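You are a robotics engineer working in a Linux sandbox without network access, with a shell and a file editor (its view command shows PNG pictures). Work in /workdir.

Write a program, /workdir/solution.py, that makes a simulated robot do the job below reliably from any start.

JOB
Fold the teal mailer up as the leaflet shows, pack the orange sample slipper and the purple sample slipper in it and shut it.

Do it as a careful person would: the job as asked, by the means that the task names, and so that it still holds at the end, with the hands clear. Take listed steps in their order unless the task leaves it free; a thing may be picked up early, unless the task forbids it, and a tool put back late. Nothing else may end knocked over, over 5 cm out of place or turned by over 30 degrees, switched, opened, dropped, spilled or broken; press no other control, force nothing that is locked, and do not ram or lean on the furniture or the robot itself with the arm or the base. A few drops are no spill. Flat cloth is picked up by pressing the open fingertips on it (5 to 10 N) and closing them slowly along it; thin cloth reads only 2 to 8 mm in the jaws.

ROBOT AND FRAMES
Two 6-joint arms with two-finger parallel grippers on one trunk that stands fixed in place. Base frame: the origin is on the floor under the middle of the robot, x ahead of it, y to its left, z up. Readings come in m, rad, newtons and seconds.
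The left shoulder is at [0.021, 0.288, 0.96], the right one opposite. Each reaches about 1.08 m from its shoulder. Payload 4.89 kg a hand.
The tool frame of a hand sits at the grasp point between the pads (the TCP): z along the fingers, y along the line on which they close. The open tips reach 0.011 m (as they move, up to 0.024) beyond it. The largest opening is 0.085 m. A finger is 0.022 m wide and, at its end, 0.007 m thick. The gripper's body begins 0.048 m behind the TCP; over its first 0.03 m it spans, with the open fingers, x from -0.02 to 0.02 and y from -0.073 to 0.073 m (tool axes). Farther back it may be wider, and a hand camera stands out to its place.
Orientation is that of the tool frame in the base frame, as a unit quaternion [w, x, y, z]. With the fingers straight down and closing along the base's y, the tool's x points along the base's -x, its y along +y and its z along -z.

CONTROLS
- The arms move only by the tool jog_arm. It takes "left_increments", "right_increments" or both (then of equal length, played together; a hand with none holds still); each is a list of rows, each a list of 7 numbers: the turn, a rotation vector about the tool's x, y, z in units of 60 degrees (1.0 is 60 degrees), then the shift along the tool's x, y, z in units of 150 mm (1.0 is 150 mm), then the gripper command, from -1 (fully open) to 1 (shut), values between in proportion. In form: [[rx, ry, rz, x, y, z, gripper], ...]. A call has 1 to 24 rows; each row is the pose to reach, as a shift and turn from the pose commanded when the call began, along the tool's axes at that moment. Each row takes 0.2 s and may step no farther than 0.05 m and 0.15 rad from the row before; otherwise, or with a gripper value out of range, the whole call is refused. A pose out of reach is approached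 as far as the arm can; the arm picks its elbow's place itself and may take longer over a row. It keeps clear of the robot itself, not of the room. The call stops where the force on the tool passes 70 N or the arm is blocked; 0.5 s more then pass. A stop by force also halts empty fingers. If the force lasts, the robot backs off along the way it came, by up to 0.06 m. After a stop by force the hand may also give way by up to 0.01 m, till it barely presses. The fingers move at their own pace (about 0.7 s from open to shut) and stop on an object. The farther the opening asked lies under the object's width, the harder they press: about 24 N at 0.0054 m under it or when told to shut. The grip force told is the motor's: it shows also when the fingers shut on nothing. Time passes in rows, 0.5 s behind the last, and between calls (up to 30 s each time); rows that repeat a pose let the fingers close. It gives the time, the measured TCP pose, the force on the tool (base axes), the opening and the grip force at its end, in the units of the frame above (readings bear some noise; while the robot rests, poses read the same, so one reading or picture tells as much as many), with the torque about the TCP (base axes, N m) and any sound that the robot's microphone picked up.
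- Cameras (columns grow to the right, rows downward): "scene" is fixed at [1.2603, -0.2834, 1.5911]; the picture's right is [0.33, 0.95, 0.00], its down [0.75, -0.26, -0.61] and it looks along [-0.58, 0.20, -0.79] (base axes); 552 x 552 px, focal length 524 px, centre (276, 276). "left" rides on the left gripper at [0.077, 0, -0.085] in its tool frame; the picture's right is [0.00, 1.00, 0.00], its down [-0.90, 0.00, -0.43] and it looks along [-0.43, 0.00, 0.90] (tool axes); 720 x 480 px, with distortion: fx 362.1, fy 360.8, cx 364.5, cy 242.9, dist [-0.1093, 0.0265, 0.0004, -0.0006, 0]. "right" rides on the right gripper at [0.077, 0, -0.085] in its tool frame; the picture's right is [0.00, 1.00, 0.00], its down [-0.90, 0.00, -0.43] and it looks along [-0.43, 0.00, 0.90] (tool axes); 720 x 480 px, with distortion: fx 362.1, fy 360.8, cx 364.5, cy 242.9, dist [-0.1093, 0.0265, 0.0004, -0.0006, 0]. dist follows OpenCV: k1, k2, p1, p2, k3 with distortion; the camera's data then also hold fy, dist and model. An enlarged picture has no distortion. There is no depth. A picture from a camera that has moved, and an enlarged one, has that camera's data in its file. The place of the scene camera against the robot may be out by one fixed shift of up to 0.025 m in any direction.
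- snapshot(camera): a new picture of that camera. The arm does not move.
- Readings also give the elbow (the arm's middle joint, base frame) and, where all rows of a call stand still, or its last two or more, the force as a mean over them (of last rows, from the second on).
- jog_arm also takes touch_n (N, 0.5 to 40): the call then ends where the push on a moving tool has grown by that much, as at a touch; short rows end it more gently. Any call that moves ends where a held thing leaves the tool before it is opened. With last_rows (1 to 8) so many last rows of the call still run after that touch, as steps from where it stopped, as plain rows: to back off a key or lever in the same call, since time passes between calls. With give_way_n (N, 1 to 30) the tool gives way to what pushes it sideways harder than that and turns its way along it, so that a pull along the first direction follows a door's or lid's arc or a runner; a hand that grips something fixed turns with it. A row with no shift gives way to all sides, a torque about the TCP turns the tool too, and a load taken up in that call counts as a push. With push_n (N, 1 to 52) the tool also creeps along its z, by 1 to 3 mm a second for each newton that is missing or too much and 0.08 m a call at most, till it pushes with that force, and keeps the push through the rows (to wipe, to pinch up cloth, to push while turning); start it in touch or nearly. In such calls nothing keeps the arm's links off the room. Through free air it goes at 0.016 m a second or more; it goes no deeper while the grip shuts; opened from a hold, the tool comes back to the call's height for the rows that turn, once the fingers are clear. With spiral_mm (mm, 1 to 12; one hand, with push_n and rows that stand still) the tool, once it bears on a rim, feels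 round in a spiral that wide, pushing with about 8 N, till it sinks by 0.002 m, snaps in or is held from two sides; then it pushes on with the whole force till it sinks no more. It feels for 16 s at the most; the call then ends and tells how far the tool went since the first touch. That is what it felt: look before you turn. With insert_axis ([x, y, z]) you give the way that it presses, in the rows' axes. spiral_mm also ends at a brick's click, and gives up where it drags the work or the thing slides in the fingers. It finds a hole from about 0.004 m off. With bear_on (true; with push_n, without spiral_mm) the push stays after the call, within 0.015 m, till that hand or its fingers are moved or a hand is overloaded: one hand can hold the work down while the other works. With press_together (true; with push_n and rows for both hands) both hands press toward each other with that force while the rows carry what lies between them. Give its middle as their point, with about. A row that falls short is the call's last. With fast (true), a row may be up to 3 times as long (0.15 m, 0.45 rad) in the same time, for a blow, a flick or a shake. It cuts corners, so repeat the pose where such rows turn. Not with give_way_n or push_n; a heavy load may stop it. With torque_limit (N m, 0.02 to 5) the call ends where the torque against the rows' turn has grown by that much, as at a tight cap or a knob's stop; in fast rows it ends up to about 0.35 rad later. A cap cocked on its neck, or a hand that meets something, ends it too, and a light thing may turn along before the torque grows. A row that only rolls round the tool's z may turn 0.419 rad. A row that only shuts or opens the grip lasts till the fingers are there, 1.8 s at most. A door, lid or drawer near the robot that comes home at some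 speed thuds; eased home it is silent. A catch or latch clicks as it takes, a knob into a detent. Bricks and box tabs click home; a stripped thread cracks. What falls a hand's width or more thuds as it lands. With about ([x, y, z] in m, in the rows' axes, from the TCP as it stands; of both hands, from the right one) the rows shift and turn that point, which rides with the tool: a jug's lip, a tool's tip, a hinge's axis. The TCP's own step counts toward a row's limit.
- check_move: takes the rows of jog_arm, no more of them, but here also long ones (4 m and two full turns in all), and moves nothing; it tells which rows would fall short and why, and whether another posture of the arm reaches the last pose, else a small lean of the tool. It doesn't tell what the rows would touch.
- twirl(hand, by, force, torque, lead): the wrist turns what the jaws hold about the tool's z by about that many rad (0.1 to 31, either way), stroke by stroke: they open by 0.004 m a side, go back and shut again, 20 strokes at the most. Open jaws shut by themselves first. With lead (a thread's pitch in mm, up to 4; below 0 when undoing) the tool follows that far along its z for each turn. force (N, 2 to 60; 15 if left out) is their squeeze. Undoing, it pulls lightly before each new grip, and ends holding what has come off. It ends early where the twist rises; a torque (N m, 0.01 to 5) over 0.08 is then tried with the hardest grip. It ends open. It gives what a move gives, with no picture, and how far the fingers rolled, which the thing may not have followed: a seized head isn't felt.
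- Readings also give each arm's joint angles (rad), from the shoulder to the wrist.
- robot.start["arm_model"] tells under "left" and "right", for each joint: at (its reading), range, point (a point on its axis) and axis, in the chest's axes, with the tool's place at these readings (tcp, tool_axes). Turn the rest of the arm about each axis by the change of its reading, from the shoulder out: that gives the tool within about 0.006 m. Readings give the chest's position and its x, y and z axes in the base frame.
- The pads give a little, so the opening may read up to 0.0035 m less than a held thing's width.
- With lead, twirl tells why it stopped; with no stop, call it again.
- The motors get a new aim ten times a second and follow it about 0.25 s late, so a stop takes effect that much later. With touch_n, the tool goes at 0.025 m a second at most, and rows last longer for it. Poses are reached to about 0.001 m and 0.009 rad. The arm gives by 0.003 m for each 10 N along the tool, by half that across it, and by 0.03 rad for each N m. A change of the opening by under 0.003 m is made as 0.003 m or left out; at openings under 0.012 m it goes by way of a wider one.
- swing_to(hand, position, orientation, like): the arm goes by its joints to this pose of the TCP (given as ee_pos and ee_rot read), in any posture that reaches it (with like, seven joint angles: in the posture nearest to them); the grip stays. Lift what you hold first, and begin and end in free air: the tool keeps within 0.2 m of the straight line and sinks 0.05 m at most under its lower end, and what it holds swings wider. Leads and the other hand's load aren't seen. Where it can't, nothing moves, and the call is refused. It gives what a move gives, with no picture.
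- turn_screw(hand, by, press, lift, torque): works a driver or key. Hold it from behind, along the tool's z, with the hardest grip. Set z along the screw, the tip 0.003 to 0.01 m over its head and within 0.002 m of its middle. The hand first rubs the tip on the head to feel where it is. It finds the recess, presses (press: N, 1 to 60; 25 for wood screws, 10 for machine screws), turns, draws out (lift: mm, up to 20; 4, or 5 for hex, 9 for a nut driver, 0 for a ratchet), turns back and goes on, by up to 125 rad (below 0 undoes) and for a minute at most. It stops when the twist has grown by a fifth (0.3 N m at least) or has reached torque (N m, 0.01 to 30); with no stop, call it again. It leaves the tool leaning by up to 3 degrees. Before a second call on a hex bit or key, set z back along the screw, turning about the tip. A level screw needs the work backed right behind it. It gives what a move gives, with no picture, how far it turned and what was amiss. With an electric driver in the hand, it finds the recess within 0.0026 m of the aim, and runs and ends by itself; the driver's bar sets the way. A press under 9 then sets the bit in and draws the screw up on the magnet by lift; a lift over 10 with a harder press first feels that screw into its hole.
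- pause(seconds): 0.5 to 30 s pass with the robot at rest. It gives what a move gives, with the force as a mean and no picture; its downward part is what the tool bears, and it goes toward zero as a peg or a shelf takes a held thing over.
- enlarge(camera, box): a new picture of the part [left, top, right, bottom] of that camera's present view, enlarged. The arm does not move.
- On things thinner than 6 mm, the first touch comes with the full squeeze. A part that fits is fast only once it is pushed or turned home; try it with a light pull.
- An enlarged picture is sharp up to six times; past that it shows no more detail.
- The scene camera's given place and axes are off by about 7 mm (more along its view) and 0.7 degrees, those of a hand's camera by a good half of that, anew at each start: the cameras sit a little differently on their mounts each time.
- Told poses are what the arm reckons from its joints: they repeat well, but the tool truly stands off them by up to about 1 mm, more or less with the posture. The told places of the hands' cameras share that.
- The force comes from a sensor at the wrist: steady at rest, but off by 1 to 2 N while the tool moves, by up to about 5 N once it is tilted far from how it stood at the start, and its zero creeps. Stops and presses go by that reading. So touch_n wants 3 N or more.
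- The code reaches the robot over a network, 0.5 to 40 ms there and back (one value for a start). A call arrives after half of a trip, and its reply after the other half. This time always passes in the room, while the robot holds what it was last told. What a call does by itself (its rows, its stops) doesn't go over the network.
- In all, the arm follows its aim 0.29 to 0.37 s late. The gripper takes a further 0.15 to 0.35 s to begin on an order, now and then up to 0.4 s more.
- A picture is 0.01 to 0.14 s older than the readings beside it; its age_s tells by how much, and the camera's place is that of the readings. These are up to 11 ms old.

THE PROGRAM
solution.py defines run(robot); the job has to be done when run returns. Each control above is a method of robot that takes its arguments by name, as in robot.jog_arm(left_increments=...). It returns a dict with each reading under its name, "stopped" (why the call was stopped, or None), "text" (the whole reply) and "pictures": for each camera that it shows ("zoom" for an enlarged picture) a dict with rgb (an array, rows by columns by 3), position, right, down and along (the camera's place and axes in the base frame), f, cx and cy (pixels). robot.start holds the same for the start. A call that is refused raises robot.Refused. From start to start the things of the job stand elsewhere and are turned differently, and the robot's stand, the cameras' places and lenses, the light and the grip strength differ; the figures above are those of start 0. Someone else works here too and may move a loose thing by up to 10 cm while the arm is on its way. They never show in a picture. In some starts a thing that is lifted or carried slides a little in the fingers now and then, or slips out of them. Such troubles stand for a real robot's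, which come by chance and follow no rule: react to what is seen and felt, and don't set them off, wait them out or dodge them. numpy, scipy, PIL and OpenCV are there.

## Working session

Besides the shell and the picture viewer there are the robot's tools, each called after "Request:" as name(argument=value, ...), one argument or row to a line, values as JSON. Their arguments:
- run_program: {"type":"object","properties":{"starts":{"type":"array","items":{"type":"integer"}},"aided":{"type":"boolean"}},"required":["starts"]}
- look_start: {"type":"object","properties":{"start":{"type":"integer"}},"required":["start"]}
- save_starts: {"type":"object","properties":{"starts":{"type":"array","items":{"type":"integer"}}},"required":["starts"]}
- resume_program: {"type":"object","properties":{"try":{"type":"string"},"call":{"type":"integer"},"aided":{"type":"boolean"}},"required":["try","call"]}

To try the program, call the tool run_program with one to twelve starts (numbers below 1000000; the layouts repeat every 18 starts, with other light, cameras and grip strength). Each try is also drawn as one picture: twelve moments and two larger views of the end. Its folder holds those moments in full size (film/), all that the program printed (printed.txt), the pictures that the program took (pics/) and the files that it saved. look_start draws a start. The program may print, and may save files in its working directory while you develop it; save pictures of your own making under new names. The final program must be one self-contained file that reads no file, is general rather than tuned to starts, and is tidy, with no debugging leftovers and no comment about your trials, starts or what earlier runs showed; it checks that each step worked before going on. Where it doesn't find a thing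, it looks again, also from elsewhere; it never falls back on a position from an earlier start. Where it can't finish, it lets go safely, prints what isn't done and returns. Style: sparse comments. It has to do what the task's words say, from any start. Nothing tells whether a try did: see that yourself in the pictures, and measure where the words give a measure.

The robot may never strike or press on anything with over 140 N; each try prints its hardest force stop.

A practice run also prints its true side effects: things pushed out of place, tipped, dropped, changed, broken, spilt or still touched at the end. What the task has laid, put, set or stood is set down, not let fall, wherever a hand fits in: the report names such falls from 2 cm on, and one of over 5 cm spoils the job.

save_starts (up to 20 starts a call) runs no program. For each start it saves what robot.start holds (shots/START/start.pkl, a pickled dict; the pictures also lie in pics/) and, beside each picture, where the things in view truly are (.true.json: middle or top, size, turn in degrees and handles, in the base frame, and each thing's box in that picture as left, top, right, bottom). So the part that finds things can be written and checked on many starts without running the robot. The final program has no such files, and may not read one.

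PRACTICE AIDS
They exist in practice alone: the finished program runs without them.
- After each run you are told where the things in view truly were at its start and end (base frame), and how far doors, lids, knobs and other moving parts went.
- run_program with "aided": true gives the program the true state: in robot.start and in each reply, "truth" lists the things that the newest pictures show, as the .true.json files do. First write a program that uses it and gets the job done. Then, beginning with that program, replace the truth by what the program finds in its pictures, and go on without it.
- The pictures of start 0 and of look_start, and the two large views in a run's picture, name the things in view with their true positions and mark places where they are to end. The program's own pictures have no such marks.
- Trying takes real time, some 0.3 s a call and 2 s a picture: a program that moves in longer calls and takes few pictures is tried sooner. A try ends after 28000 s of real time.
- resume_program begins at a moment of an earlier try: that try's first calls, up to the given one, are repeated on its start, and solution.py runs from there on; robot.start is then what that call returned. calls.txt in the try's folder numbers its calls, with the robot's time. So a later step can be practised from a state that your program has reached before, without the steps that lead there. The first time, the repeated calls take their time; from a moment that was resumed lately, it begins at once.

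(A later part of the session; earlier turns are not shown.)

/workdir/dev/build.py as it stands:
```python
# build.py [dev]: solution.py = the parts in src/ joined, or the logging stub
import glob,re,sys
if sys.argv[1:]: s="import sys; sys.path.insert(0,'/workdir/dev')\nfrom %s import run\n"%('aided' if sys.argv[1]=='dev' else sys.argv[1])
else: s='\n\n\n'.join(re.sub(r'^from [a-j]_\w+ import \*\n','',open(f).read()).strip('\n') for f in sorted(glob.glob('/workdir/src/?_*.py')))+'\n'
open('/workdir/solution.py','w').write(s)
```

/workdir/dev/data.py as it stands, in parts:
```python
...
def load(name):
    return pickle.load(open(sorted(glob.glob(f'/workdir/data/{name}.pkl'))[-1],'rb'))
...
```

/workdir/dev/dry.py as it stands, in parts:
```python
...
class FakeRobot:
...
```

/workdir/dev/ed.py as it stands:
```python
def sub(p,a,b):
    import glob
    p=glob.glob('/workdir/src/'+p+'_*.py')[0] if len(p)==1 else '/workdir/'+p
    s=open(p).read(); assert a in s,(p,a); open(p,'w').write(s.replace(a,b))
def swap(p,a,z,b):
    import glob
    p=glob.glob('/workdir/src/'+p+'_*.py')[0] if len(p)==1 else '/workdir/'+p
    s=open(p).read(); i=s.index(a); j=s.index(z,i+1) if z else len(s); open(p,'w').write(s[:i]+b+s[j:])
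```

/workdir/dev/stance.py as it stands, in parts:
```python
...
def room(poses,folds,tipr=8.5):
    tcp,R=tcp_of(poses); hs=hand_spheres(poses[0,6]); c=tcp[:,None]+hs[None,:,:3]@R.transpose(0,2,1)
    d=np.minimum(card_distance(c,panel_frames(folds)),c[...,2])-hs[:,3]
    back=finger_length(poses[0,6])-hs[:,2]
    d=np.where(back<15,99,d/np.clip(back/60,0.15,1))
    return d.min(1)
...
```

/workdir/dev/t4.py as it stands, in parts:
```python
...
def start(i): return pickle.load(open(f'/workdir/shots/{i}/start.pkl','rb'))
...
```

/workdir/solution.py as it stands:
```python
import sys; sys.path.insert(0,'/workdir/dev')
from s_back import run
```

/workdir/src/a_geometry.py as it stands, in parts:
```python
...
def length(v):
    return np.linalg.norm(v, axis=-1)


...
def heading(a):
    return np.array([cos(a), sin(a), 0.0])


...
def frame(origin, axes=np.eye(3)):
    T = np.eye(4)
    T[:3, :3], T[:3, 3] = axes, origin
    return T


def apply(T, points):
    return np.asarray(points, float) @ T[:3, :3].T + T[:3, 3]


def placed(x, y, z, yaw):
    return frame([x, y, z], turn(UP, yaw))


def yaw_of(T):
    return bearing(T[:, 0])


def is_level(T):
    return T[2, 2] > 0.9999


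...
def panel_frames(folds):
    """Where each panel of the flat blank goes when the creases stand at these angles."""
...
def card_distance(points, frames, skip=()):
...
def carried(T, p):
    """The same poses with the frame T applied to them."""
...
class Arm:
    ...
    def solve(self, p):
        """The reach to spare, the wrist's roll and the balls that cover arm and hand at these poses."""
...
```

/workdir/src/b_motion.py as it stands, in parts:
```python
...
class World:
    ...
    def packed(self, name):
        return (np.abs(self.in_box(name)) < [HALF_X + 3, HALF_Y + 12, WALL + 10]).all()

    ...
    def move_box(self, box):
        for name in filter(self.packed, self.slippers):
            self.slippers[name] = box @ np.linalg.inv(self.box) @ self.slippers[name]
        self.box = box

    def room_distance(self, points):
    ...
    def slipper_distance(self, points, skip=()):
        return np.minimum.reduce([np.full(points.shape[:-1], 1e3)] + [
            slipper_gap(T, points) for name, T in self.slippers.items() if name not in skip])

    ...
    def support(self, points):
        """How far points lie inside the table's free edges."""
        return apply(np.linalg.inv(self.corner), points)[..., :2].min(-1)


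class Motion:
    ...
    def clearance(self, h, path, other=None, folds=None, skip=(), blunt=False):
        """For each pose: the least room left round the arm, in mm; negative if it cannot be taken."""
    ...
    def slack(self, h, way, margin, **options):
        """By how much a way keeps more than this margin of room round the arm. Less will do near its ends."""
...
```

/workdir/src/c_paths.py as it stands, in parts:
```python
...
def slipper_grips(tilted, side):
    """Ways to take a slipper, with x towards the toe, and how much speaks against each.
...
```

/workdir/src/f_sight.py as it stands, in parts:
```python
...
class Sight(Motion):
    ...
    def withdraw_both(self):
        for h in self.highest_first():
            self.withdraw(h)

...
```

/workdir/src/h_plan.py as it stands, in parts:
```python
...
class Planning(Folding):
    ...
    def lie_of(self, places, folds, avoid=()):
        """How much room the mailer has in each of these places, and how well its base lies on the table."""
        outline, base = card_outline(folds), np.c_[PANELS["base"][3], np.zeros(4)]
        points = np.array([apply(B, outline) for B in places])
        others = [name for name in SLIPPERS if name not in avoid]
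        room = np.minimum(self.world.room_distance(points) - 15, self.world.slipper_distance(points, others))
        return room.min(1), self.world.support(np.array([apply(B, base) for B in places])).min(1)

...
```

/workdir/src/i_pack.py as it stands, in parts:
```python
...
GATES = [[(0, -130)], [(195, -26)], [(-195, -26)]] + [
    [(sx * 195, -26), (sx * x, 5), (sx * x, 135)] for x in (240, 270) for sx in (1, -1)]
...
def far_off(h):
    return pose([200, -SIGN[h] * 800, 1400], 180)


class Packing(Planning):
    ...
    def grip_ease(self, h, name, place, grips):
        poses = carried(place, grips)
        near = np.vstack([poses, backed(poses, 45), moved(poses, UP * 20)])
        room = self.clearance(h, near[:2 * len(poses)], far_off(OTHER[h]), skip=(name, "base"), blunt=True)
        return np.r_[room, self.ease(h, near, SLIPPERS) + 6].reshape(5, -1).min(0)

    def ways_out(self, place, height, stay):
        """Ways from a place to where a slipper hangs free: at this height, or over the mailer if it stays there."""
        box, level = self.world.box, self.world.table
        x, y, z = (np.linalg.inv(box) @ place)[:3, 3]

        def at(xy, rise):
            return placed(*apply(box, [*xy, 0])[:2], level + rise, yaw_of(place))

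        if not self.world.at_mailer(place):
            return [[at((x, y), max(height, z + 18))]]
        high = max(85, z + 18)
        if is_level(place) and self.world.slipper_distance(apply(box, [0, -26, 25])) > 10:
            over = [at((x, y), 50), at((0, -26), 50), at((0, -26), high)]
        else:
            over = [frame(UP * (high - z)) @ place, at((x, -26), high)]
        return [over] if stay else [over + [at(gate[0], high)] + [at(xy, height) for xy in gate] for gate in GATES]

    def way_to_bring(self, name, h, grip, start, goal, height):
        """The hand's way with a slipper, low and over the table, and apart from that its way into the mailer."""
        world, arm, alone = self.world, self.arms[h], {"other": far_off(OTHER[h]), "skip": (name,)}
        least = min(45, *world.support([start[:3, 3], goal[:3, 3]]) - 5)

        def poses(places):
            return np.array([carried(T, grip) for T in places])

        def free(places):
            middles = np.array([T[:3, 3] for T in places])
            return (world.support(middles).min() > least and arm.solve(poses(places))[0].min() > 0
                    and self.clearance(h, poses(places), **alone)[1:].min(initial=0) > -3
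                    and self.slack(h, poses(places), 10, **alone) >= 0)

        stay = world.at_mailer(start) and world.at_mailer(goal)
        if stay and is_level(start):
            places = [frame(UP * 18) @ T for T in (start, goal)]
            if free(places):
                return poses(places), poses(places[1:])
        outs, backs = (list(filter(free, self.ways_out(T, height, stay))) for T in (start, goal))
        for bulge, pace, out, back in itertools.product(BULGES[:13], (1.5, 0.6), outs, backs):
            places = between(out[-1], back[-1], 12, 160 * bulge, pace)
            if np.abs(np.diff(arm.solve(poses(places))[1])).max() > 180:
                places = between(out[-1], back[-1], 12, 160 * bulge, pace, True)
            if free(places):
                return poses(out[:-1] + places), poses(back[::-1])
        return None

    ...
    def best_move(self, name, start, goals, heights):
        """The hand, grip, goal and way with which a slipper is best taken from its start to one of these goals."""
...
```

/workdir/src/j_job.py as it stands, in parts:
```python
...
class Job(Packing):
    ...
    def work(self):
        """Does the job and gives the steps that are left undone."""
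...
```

View /workdir/pics/t.png

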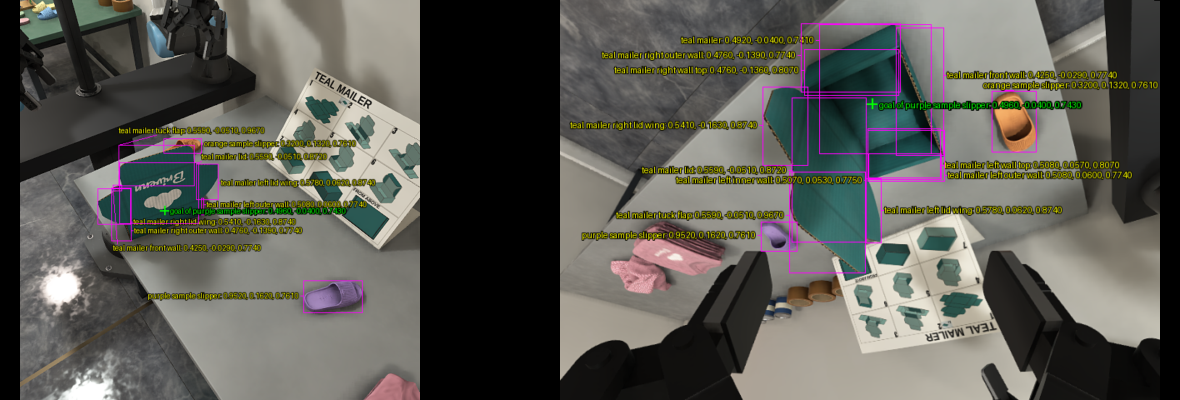

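```bash
cd /workdir/dev && cat > t17.py <<'EOF'
from dry2 import *
import pickle,glob
def dry_at(run,start,k,cls=Dry):
    d=sorted(glob.glob(f'/workdir/data/{int(run):03d}_start{start}'))[-1]
    class R: pass
    R.start=pickle.load(open(d+'/start.pkl','rb')); R.Refused=KeyError
    b=cls(R); b.calls=b.t=b.pics=0; b.notes={}; b.moves=[]; D=pickle.load(open(f'{d}/{k}.pkl','rb'))
    b.world.__dict__.update(D['after']); b.aim=D['aim']; b.__dict__.update(D['job']); return b
if __name__=='__main__':
    b=dry_at(67,119,21); W=b.world; T=W.slippers['orange']; print(T[:3,3],yaw_of(T),W.support(T[:3,3]),apply(np.linalg.inv(W.box),T[:3,3]),is_level(T))
    grips,costs=slipper_grips(False,0)
    for h in HANDS:
        e=b.grip_ease(h,'orange',T,grips); print(h,(e>1).sum(),e.max(),grips[e.argmax()],((e>1)&(grips[:,6]==64)).sum())
    o=b.way_to_bring
    def w(name,h,grip,start,goal,height):
        r=o(name,h,grip,start,goal,height); print(h,grip,yaw_of(goal).round(),height,r is not None)
        for T in (start,goal):
            for pl in b.ways_out(T,height,False):
                P=np.array([carried(B,grip) for B in pl]); al=dict(other=far_off(OTHER[h]),skip=(name,))
                print('   ',len(pl),'sup',W.support(np.array([B[:3,3] for B in pl])).min().round(),'spare',b.arms[h].solve(P)[0].min().round(),'clear',b.clearance(h,P,**al).round(),'slack',np.round(b.slack(h,P,10,**al)))
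        return r
    b.way_to_bring=w
    goals=[W.box@placed(-16*cos(y),32,3.5,y) for y in (0,180)]
    b.best_move('orange',T,goals,(20,))
EOF
python3 t17.py
```

```text
[321.  130.4 739. ] 89.9581688194767 83.00079989333906 [-141.  -194.3   -0. ] True
left 193 25.907372367371135 [ 31.    0.   24.5   8.  -56.   90.   64. ] 18
right 157 24.670069852432107 [ 31.    0.   20.8   8.  -25.   90.   64. ] 20
right [ 31.    0.   20.1   8.  -20.  270.   32. ] -99.0 20 False
    1 sup 83.0 spare 205.0 clear [20.] slack 10.0
    5 sup 118.0 spare 123.0 clear [ 6.  9. 27. 46. 20.] slack -1.0
    5 sup -39.0 spare 21.0 clear [ 6.  9. 27. 34. 20.] slack -1.0
    5 sup 153.0 spare 178.0 clear [ 6.  9. 27. 34. 11.] slack -1.0
    7 sup -114.0 spare 21.0 clear [ 6.  9. 27. 34. 20. 20. 20.] slack -1.0
    7 sup 153.0 spare 178.0 clear [  6.   9.  27.  34.  11.  20. -52.] slack -1.0
    7 sup -144.0 spare 11.0 clear [ 6.  9. 27. 34. 20. 11. 20.] slack -1.0
    7 sup 153.0 spare 157.0 clear [  6.   9.  27.  34.  11.  20. -48.] slack -1.0
left [ 31.    0.   22.2   8.  -35.   90.   32. ] -99.0 20 False
    1 sup 83.0 spare 177.0 clear [20.] slack 10.0
    5 sup 118.0 spare 221.0 clear [ 6.  9. 27. 36. 20.] slack -1.0
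    5 sup -39.0 spare 200.0 clear [  6.   9.  27. -26. -41.] slack 3.0
    5 sup 153.0 spare 138.0 clear [ 6.  9. 27. 16.  9.] slack -1.0
    7 sup -114.0 spare 79.0 clear [  6.   9.  27. -26. -41. -48.  13.] slack -58.0
    7 sup 153.0 spare 138.0 clear [  6.   9.  27.  16.   9.  -4. -12.] slack -inf
    7 sup -144.0 spare 55.0 clear [  6.   9.  27. -26. -41. -55.   7.] slack -65.0
    7 sup 153.0 spare 125.0 clear [  6.   9.  27.  16.   9. -15. -20.] slack -inf
right [ 31.    0.   22.2   8.  -35.   90.   32. ] -99.0 20 False
    1 sup 83.0 spare 167.0 clear [20.] slack 10.0
    5 sup 118.0 spare 110.0 clear [ 6.  9. 27. 46. 20.] slack -1.0
    5 sup -39.0 spare -19.0 clear [  6.   9.  27. -15. -19.] slack -4.0
    5 sup 153.0 spare 150.0 clear [ 6.  9. 27. 33.  9.] slack -1.0
    7 sup -114.0 spare -24.0 clear [  6.   9.  27. -15. -19. -24. -18.] slack -inf
    7 sup 153.0 spare 150.0 clear [  6.   9.  27.  33.   9.  20. -13.] slack -1.0
    7 sup -144.0 spare -43.0 clear [  6.   9.  27. -15. -19. -43. -23.] slack -inf
    7 sup 153.0 spare 150.0 clear [  6.   9.  27.  33.   9.  18. -17.] slack -1.0
```

```bash
cd /workdir/dev && cat > a.py <<'EOF'
from ed import *
swap('i','''        if is_level(place) and self.world.slipper_distance(apply''','    def way_to_bring','''        overs = [[frame(UP * (high - z)) @ place, at((x, -26), high)]]
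        if is_level(place) and self.world.slipper_distance(apply(box, [0, -18, 25])) > 30:
            overs.insert(0, [at((x, y), 50), at((0, -18), 50), at((0, -26), high)])
        return overs if stay else [over + [at(gate[0], high)] + [at(xy, height) for xy in gate]
                                   for over in overs for gate in GATES]

''')
EOF
grep -n "slipper_distance(apply(box" ../src/i_pack.py; cat ../src/f_sight.py; cat dry.py
```

```text
49:        if is_level(place) and self.world.slipper_distance(apply(box, [0, -26, 25])) > 10:
from e_fit import *


LOOKOUTS = ((400, 230), (560, 300), (330, 170))
PAD_GIVE = 0.5


class Sight(Motion):
    """Keeps the world up to date from pictures."""

    def __init__(self, robot):
        super().__init__(robot)
        self.cameras = {name: Camera(picture, *((3, 0.3) if name in HANDS else (12, 0.6)))
                        for name, picture in robot.start["pictures"].items()}
        self.scene = self.calibration = self.last_seen = None

    def eye_at(self, place, camera, lean):
        """The open hand with its camera at this place, leaning to the camera's side."""
        p = pose([0, 0, 0], camera, lean, camera, 85)
        return moved(p, place - tool_axes(p) @ [77, 0, -85 - finger_length(85)])

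    def vantage(self, h):
        """Where a hand rests while it is not needed: out of the way and with the mailer in view."""
        target = apply(self.world.box, [0, 20, 60])
        away = bearing(self.arms[h].base - target)
        poses = np.array([
            self.eye_at(target + far * (heading(a) * cos(rise) + UP * sin(rise)), a, 78 - rise)
            for rises in ((50, 58, 66), (74, 82)) for far in (470, 420) for rise in rises
            for a in away + SIGN[h] * np.array([15, 0, 30, -15, 45])])
        return poses[np.argmax(np.minimum(self.ease(h, poses), 20))]

    def withdraw(self, h):
        goal = self.vantage(h)
        if length(goal[:3] - self.aim[h][:3]) > 20 or abs(wrap(goal[5] - self.aim[h][5])) > 10:
            self.give_room(h, goal)
            self.travel(h, goal)

    def give_room(self, h, path):
        """Takes the other hand, which must be idle, further off if it is in this one's way."""
        g, balls = OTHER[h], self.arms[h].solve(path)[2]
        if gap_between(self.arms[g].solve(self.aim[g])[2], balls) > 25:
            return
        poses = np.array([pose([x, -SIGN[g] * y, self.world.table + z], 180, width=85)
                          for z in (340, 460) for y in (330, 430, 540) for x in (400, 300)])
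        room = np.minimum(self.ease(g, poses) * 3, [gap_between(b, balls) for b in self.arms[g].solve(poses)[2]])
        self.travel(g, poses[np.argmax(np.minimum(room, 50))])

    def highest_first(self):
        return sorted(HANDS, key=lambda h: -self.aim[h][2])

    def withdraw_both(self):
        for h in self.highest_first():
            self.withdraw(h)

    def view(self, camera, around=None):
        """A new picture; with points given, one enlarged round them."""
        if around is None:
            picture = self.call("snapshot", camera=camera)["pictures"][camera]
        else:
            pixels, size = self.scene.project(around), np.array(self.scene.layers["teal"].shape[::-1])
            half = np.clip(np.ptp(pixels, axis=0).max() / 2 + 25, 80, size.min() / 2)
            middle = np.clip((pixels.min(0) + pixels.max(0)) / 2, half, size - half)
            box = np.r_[middle - half, middle + half].astype(int).tolist()
            picture = self.call("enlarge", camera=camera, box=box)["pictures"]["zoom"]
        balls = np.vstack([self.arms[h].solve(self.measured(h))[2][0] for h in HANDS])
        mount = frame(np.array(picture["position"]) * 1000, self.tool(camera)[:3, :3] if camera in HANDS else np.eye(3))
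        return View(picture, self.cameras[camera], mount, balls)

    def masked(self, views):
        return [view.without([leaflet_face(self.world.leaflet)]) for view in views]

    def views(self, around=None):
        """A picture from each camera, as the hands stand now."""
        if around is None:
            around = apply(self.world.box, card_outline(self.world.folds))
        return self.masked([self.view(h) for h in HANDS] + [self.view("scene", around)])

    def overview(self, x, y):
        """Raises both hands well over the things on the table and takes a picture with each camera."""
        high = self.arms["left"].base[2] + 220
        goals = {h: pose([x, -SIGN[h] * y, high], 180, 8, 180, 85) for h in self.highest_first()}
        if self.world.corner is None:
            self.play({h: [np.r_[self.aim[h][:2], high, self.aim[h][3:]], goals[h]] for h in HANDS}, rest=1)
        else:
            for h, goal in goals.items():
                self.give_room(h, goal)
                self.travel(h, goal)
        self.scene = self.view("scene")
        return [self.scene] + [self.view(h) for h in HANDS]

    def round_trip(self):
        """Pictures of the mailer from all sides, with each wrist turned a different way every time."""
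        target, views = apply(self.world.box, [0, 70, 0]), []
        for h in HANDS:
            away = bearing(self.arms[h].base - target)
            for turned in (-80, 80):
                poses = np.array([self.eye_at(target + UP * 470 + heading(away) * back + heading(a) * 110, a, 0)
                                  for back in range(40, 401, 60) for a in away + turned * np.array([1, 0.7])])
                room = self.ease(h, poses)
                if room.max() > 15:
                    goal = poses[np.argmax(room > 15)]
                    self.give_room(h, goal)
                    self.travel(h, goal)
                    views.append(self.view(h))
            self.withdraw(h)
        return self.masked(views) + self.views()

    def survey(self, lookout):
        """Finds the things, and learns from the flat blank how the cameras sit."""
        world, wide = self.world, self.overview(*lookout)
        box, match = max((find_blank(wide, level) for level in range(620, 861, 20)), key=lambda found: found[1])
        leaflet, likeness = find_leaflet(wide, box)
        if match < 0.6 or likeness < 0.25:
            raise Trouble("the mailer and the leaflet do not show")
        world.box, world.leaflet, world.corner = box, leaflet, find_table(wide, leaflet)
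        fit = MailerFit(self.masked(wide) + self.round_trip(), box, world.folds)
        if not fit.refine((30, 20, 12, 8, 5, 3, 3), 1e-3, 30, self.cameras.values()).sound:
            raise Trouble("the pictures of the mailer do not agree")
        world.box, world.leaflet = fit.box, find_leaflet(wide, fit.box)[0]
        world.corner = find_table(wide, world.leaflet)
        self.find_slippers(fit.views)
        self.calibration, self.last_seen = fit, (fit.box, fit.folds)

    def feel_table(self):
        """Touches the flat blank lightly. The table's height, found that way, completes the calibration."""
        spots = [(h, carried(self.world.box, pose([0, y, CARD + 12], camera)))
                 for y in (58, 170) for h in HANDS for camera in range(0, 360, 90)]
        h, p = max(spots, key=lambda spot: min(self.ease(*spot)[0], 100))
        self.give_room(h, p)
        self.travel(h, p)
        self.confirm()
        if not self.shift(h, -UP * 24, step=3, touch_n=5):
            raise Trouble("the table is not where it was seen")
        self.shift(h, -UP * 4, rest=1)
        fit, self.calibration = self.calibration, None
        rise = frame(UP * (self.measured(h)[2] - CARD + PAD_GIVE - self.world.table))
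        fit.box, self.world.box = rise @ fit.box, rise @ self.world.box
        self.last_seen = self.world.box, fit.folds
        self.go(h, p)
        fit.refine((5, 3, 3), 1e-3, 1e-3, self.cameras.values())

    def find_slipper(self, name, views):
        """Where a slipper is: where it was if that place is hidden, and None if it is plainly gone from there."""
        world, overlap, found = self.world, 0, self.world.slippers.get(name)
        if found is not None:
            fit = SlipperFit(views, name, apply(found, UP * 18), world)
            overlap, found = fit.settle(found) if fit.shown(found) else (0.7, found)
        lying, aloft = slipper_spots(views, name, world.table)
        for spots, method, lead in (([p for p in lying if world.support(p) > -30], SlipperFit.upright, 0),
                                    ([p for p in aloft if world.over_base(p, 200)], SlipperFit.tumbled, 0.06)):
            if overlap < 0.82 and spots:
                match = max((method(SlipperFit(views, name, spot, world)) for spot in spots), key=lambda m: m[0])
                if match[0] > max(overlap + lead, 0.65):
                    overlap, found = match
        return found if overlap > 0.52 else None

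    def find_slippers(self, views):
        found = {name: self.find_slipper(name, views) for name in SLIPPERS}
        self.world.slippers = {name: T for name, T in found.items() if T is not None}
        return len(self.world.slippers) == len(SLIPPERS)

    def look(self):
        """Finds the mailer, its folds and the slippers anew, from more places if need be."""
        world, sound = self.world, True
        guesses = [(world.box, dict(world.folds)), self.last_seen]
        for _ in range(3):
            self.withdraw_both()
            views, thorough = self.views() if sound else self.round_trip(), not sound
            fit = track_mailer(views, guesses)
            sound, shifted, guesses[0] = fit.sound, apart(fit.box, world.box), (fit.box, guesses[0][1])
            if fit.support > 0.5:
                world.move_box(fit.box)
                world.folds.update(fit.folds)
                self.last_seen = fit.box, fit.folds
                if (sound or thorough) and shifted < 70:
                    break
        else:
            raise Trouble("the mailer cannot be made out")
        if world.folds["lid"] > 45 and len(world.slippers) == len(SLIPPERS) or self.find_slippers(views):
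            return
        if not any(self.find_slippers(self.masked(self.overview(*lookout))) for lookout in LOOKOUTS):
            raise Trouble("a slipper cannot be found")
        self.withdraw_both()

    def confirm(self):
        """Makes sure, from where the hands stand, that the mailer has not been moved since the last look."""
        fit = MailerFit(self.views(), self.world.box, self.world.folds).refine()
        if fit.seen.sum() > 60 and (fit.support < 0.45 or apart(fit.box, self.world.box) > 8):
            raise Trouble("the mailer has been moved")
from t4 import *
class FakeRobot:
    def __init__(s,i): s.start=start(i)
def explain(s,h,p,skip=()):
    spare,roll,b=s.arms[h].solve(p); c,r=b[...,:3],b[...,3]; th=s.arms[OTHER[h]].solve(s.aim[OTHER[h]])[2][0]
    room=s.world.room_distance(c)-r; things=s.world.things_distance(c,None,skip)-r
    arms=(cdist(c.reshape(-1,3),th[:,:3])-th[:,3]).min(1).reshape(r.shape)-r
    return f'spare {spare.min():.0f} roll {np.abs(roll).max():.0f} room {room.min():.0f}@{room.min(0).argmin()} things {things.min():.0f}@{things.min(0).argmin()} arms {arms.min():.0f}'
```

```bash
cd /workdir/dev && cat > a.py <<'EOF'
from ed import *
swap('i','''        if is_level(place) and self.world.slipper_distance(apply''','    def way_to_bring','''        overs = [[frame(UP * (high - z)) @ place, at((x, -26), high)]]
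        if is_level(place) and self.world.slipper_distance(apply(box, [0, -26, 25])) > 10:
            overs.insert(0, [at((x, y), 50), at((0, -23), 50), at((0, -26), high)])
        return overs if stay else [over + [at(gate[0], high)] + [at(xy, height) for xy in gate]
                                   for over in overs for gate in GATES]

''')
EOF
python3 a.py; cat > t18.py <<'EOF'
# jittered dry runs of the whole job: t18.py SEED LAYOUT
from dry2 import *
class Jit(Dry):
    def survey(s,l):
        super().survey(l); r=s.rng; W=s.world
        W.corner=W.corner@placed(*r.normal(0,6,2),0,r.normal(0,1)); W.leaflet=W.leaflet@placed(*r.normal(0,5,2),0,r.normal(0,1))
        s.looks=0; s.when=r.integers(0,3); s.what=r.choice(['none','box','orange','purple'])
    def look(s):
        r=s.rng; W=s.world; s.withdraw_both()
        W.move_box(W.box@placed(*r.normal(0,1.5,2),0,r.normal(0,0.6)))
        if W.folds['left inner']>80 and W.folds['right inner']>80: W.folds.update(front=89.5+r.normal(0,1.3),back=90+r.normal(0,1.3))
        if W.folds['left inner']>80 and W.folds['left wing']<40: W.folds.update({'lid':1+r.normal(0,1.5),'tuck':r.normal(0,3),'left wing':r.normal(0,3),'right wing':r.normal(1,3)})
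        if s.looks==s.when and s.what!='none':
            for _ in range(200):
                d=frame(heading(r.uniform(0,360))*r.uniform(30,100)); yaw=placed(0,0,0,r.normal(0,5))
                if s.what=='box':
                    B=d@W.box@yaw; room,sup=s.lie_of([B],W.folds)
                    if room[0]>5 and sup[0]>60: W.box=B; break
                else:
                    T=d@W.slippers[s.what]@yaw; P=apply(T,SOLE)
                    if W.support(P).min()>10 and W.room_distance(P).min()>10 and card_distance(apply(np.linalg.inv(W.box),P),panel_frames(W.folds)).min()>10 and length(T[:2,3])<max(length(W.slippers[s.what][:2,3]),1000): W.slippers[s.what]=T; break
            s.moves.append(f'[{s.what}{d[:2,3].round()}]')
        s.looks+=1; s.withdraw_both()
    def move_slipper(s,name,*a):
        super().move_slipper(name,*a); k=0.3 if s.world.packed(name) else 1
        s.world.slippers[name]=s.world.slippers[name]@placed(*s.rng.normal(0,5*k,2),0,s.rng.normal(0,4*k))
    def come_free(s): s.moves.append('TROUBLE')
if __name__=='__main__':
    seed,i=map(int,sys.argv[1:3]); R=FakeRobot(i); R.Refused=KeyError; b=Jit(R); b.i=i; b.calls=b.t=b.pics=0; b.notes={}; b.moves=[]; t=time.time(); b.rng=np.random.default_rng(seed*100+i)
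    u=b.work()
    print('FAIL' if u else 'ok',seed,i,u[:1] or '',*b.moves,f'cpu {time.time()-t:.0f}',b.notes or '',flush=True)
EOF
cat > mc.sh <<'EOF'
#!/bin/bash
# mc.sh FROM TO: jittered dry runs of all layouts
cd /workdir/dev; export OMP_NUM_THREADS=1 OPENBLAS_NUM_THREADS=1; mkdir -p /tmp/mc
for s in $(seq $1 $2); do for i in $(seq 0 17); do echo $s $i; done; done | xargs -P2 -L1 sh -c 'timeout 900 python3 t18.py $0 $1 > /tmp/mc/$0_$1.txt 2>&1'
EOF
chmod +x mc.sh; time ./mc.sh 1 1; cat /tmp/mc/1_*.txt | uniq -c | cut -c1-260
```

```text
      1 ok 1 0  ol(31,8)>310,101^20 [purple[-41.  33.]] Cr>463,-93,-100 or(31,26)>499,-89^20 pr(31,22)>818,-201^20 pr(31,8)>434,-107^20 cpu 16 
      1 ok 1 1  or(31,9)>687,58^20 [purple[-38.  54.]] Cr>480,-226,-110 Cr>500,-174,-80 ol(-42,10)>763,-241^42 or(31,22)>536,-152^20 pr(31,8)>476,-166^20 cpu 39 
      1 ok 1 10  Cl>510,23,-90 ol(31,22)>547,7^20 pr(31,8)>830,-218^20 pr(31,8)>488,11^20 cpu 91 
      1 ok 1 11  ol(31,8)>374,211^20 [purple[-50.  29.]] Cr>475,-50,-100 ol(31,26)>511,-40^20 pl(31,8)>449,-34^20 cpu 10 
      1 ok 1 12  ol(31,8)>376,342^20 [purple[  4. -38.]] Cl>510,16,-90 ol(31,36)>542,38^20 pr(31,17)>779,-96^20 pl(31,17)>479,12^20 cpu 17 
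      1 ok 1 13  ol(31,8)>364,8^20 Cr>509,13,-90 [box[54. 35.]] Cl>509,13,-90 ol(31,22)>531,-7^20 pl(31,31)>836,236^20 pl(31,8)>469,-7^20 cpu 12 
      1 ok 1 14  ol(-20,10)>334,344^20 [box[-52.  39.]] Cl>490,87,-90 ol(31,22)>524,105^20 pl(31,17)>461,77^20 cpu 9 
      1 ok 1 15  ol(31,8)>376,374^20 [orange[-26. -38.]] Cl>496,91,-90 ol(31,22)>528,105^20 pl(-20,20)>856,395^20 pl(31,8)>469,75^20 cpu 13 
      1 ok 1 16  ol(31,9)>295,187^20 [box[ 29. -12.]] Cr>526,-72,-100 or(31,26)>553,-56^20 pl(31,17)>487,-74^20 cpu 11 
      1 ok 1 17  ol(31,8)>330,-28^20 [orange[76. 55.]] Cr>506,-2,-90 ol(31,22)>542,-15^20 pl(31,49)>779,-98^20 pr(31,8)>482,-16^20 cpu 17 {'carry<carry r slipper': -3}
      1 ok 1 2  ol(31,8)>363,293^20 [purple[-14. -93.]] Cl>515,20,-90 ol(31,22)>546,33^20 pl(25,40)>807,151^20 pl(31,8)>483,29^20 cpu 10 
      1 ok 1 3  ol(31,8)>356,304^20 [box[ 50. -13.]] Cl>449,-0,-90 ol(31,22)>483,11^20 pr(31,49)>808,159^20 pl(31,8)>425,2^20 cpu 14 
      1 ok 1 4  ol(31,8)>326,7^20 [orange[ 21. -40.]] Cl>503,4,-90 ol(31,22)>538,-9^20 pl(31,9)>476,-7^20 cpu 10 
      1 ok 1 5  ol(31,8)>349,7^20 Cl>519,18,-90 [purple[-53.  52.]] ol(31,22)>555,35^20 pl(31,22)>493,32^20 cpu 11 
      1 ok 1 6  ol(31,8)>612,295^20 [box[26. 15.]] Cr>495,9,-90 ol(31,22)>528,-4^20 pr(25,40)>836,-237^20 pr(31,8)>468,1^20 cpu 14 
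      1 ok 1 7  ol(31,8)>345,233^20 [box[ 44. -24.]] Cr>473,-53,-100 ol(31,36)>504,-42^20 pr(-20,20)>797,-134^20 pl(31,8)>444,-38^20 cpu 15 
      1 ok 1 8  ol(31,8)>670,228^20 [box[-26.  38.]] Cr>512,-57,-90 ol(31,8)>725,-49^42 or(31,26)>545,-47^20 pr(31,8)>481,-50^20 cpu 75 
      1 ok 1 9  ol(31,9)>344,402^20 Cl>512,60,-90 ol(31,22)>551,70^20 pl(31,41)>833,247^20 pl(31,8)>487,70^20 cpu 12 
real	3m31.461s
user	6m12.574s
sys	0m6.462s
```

```bash
cd /workdir
python3 dev/build.py dev; (nice -n 15 dev/mc.sh 2 7 > /dev/null 2>&1 &) ; sleep 1; echo started
```

```text
started
```

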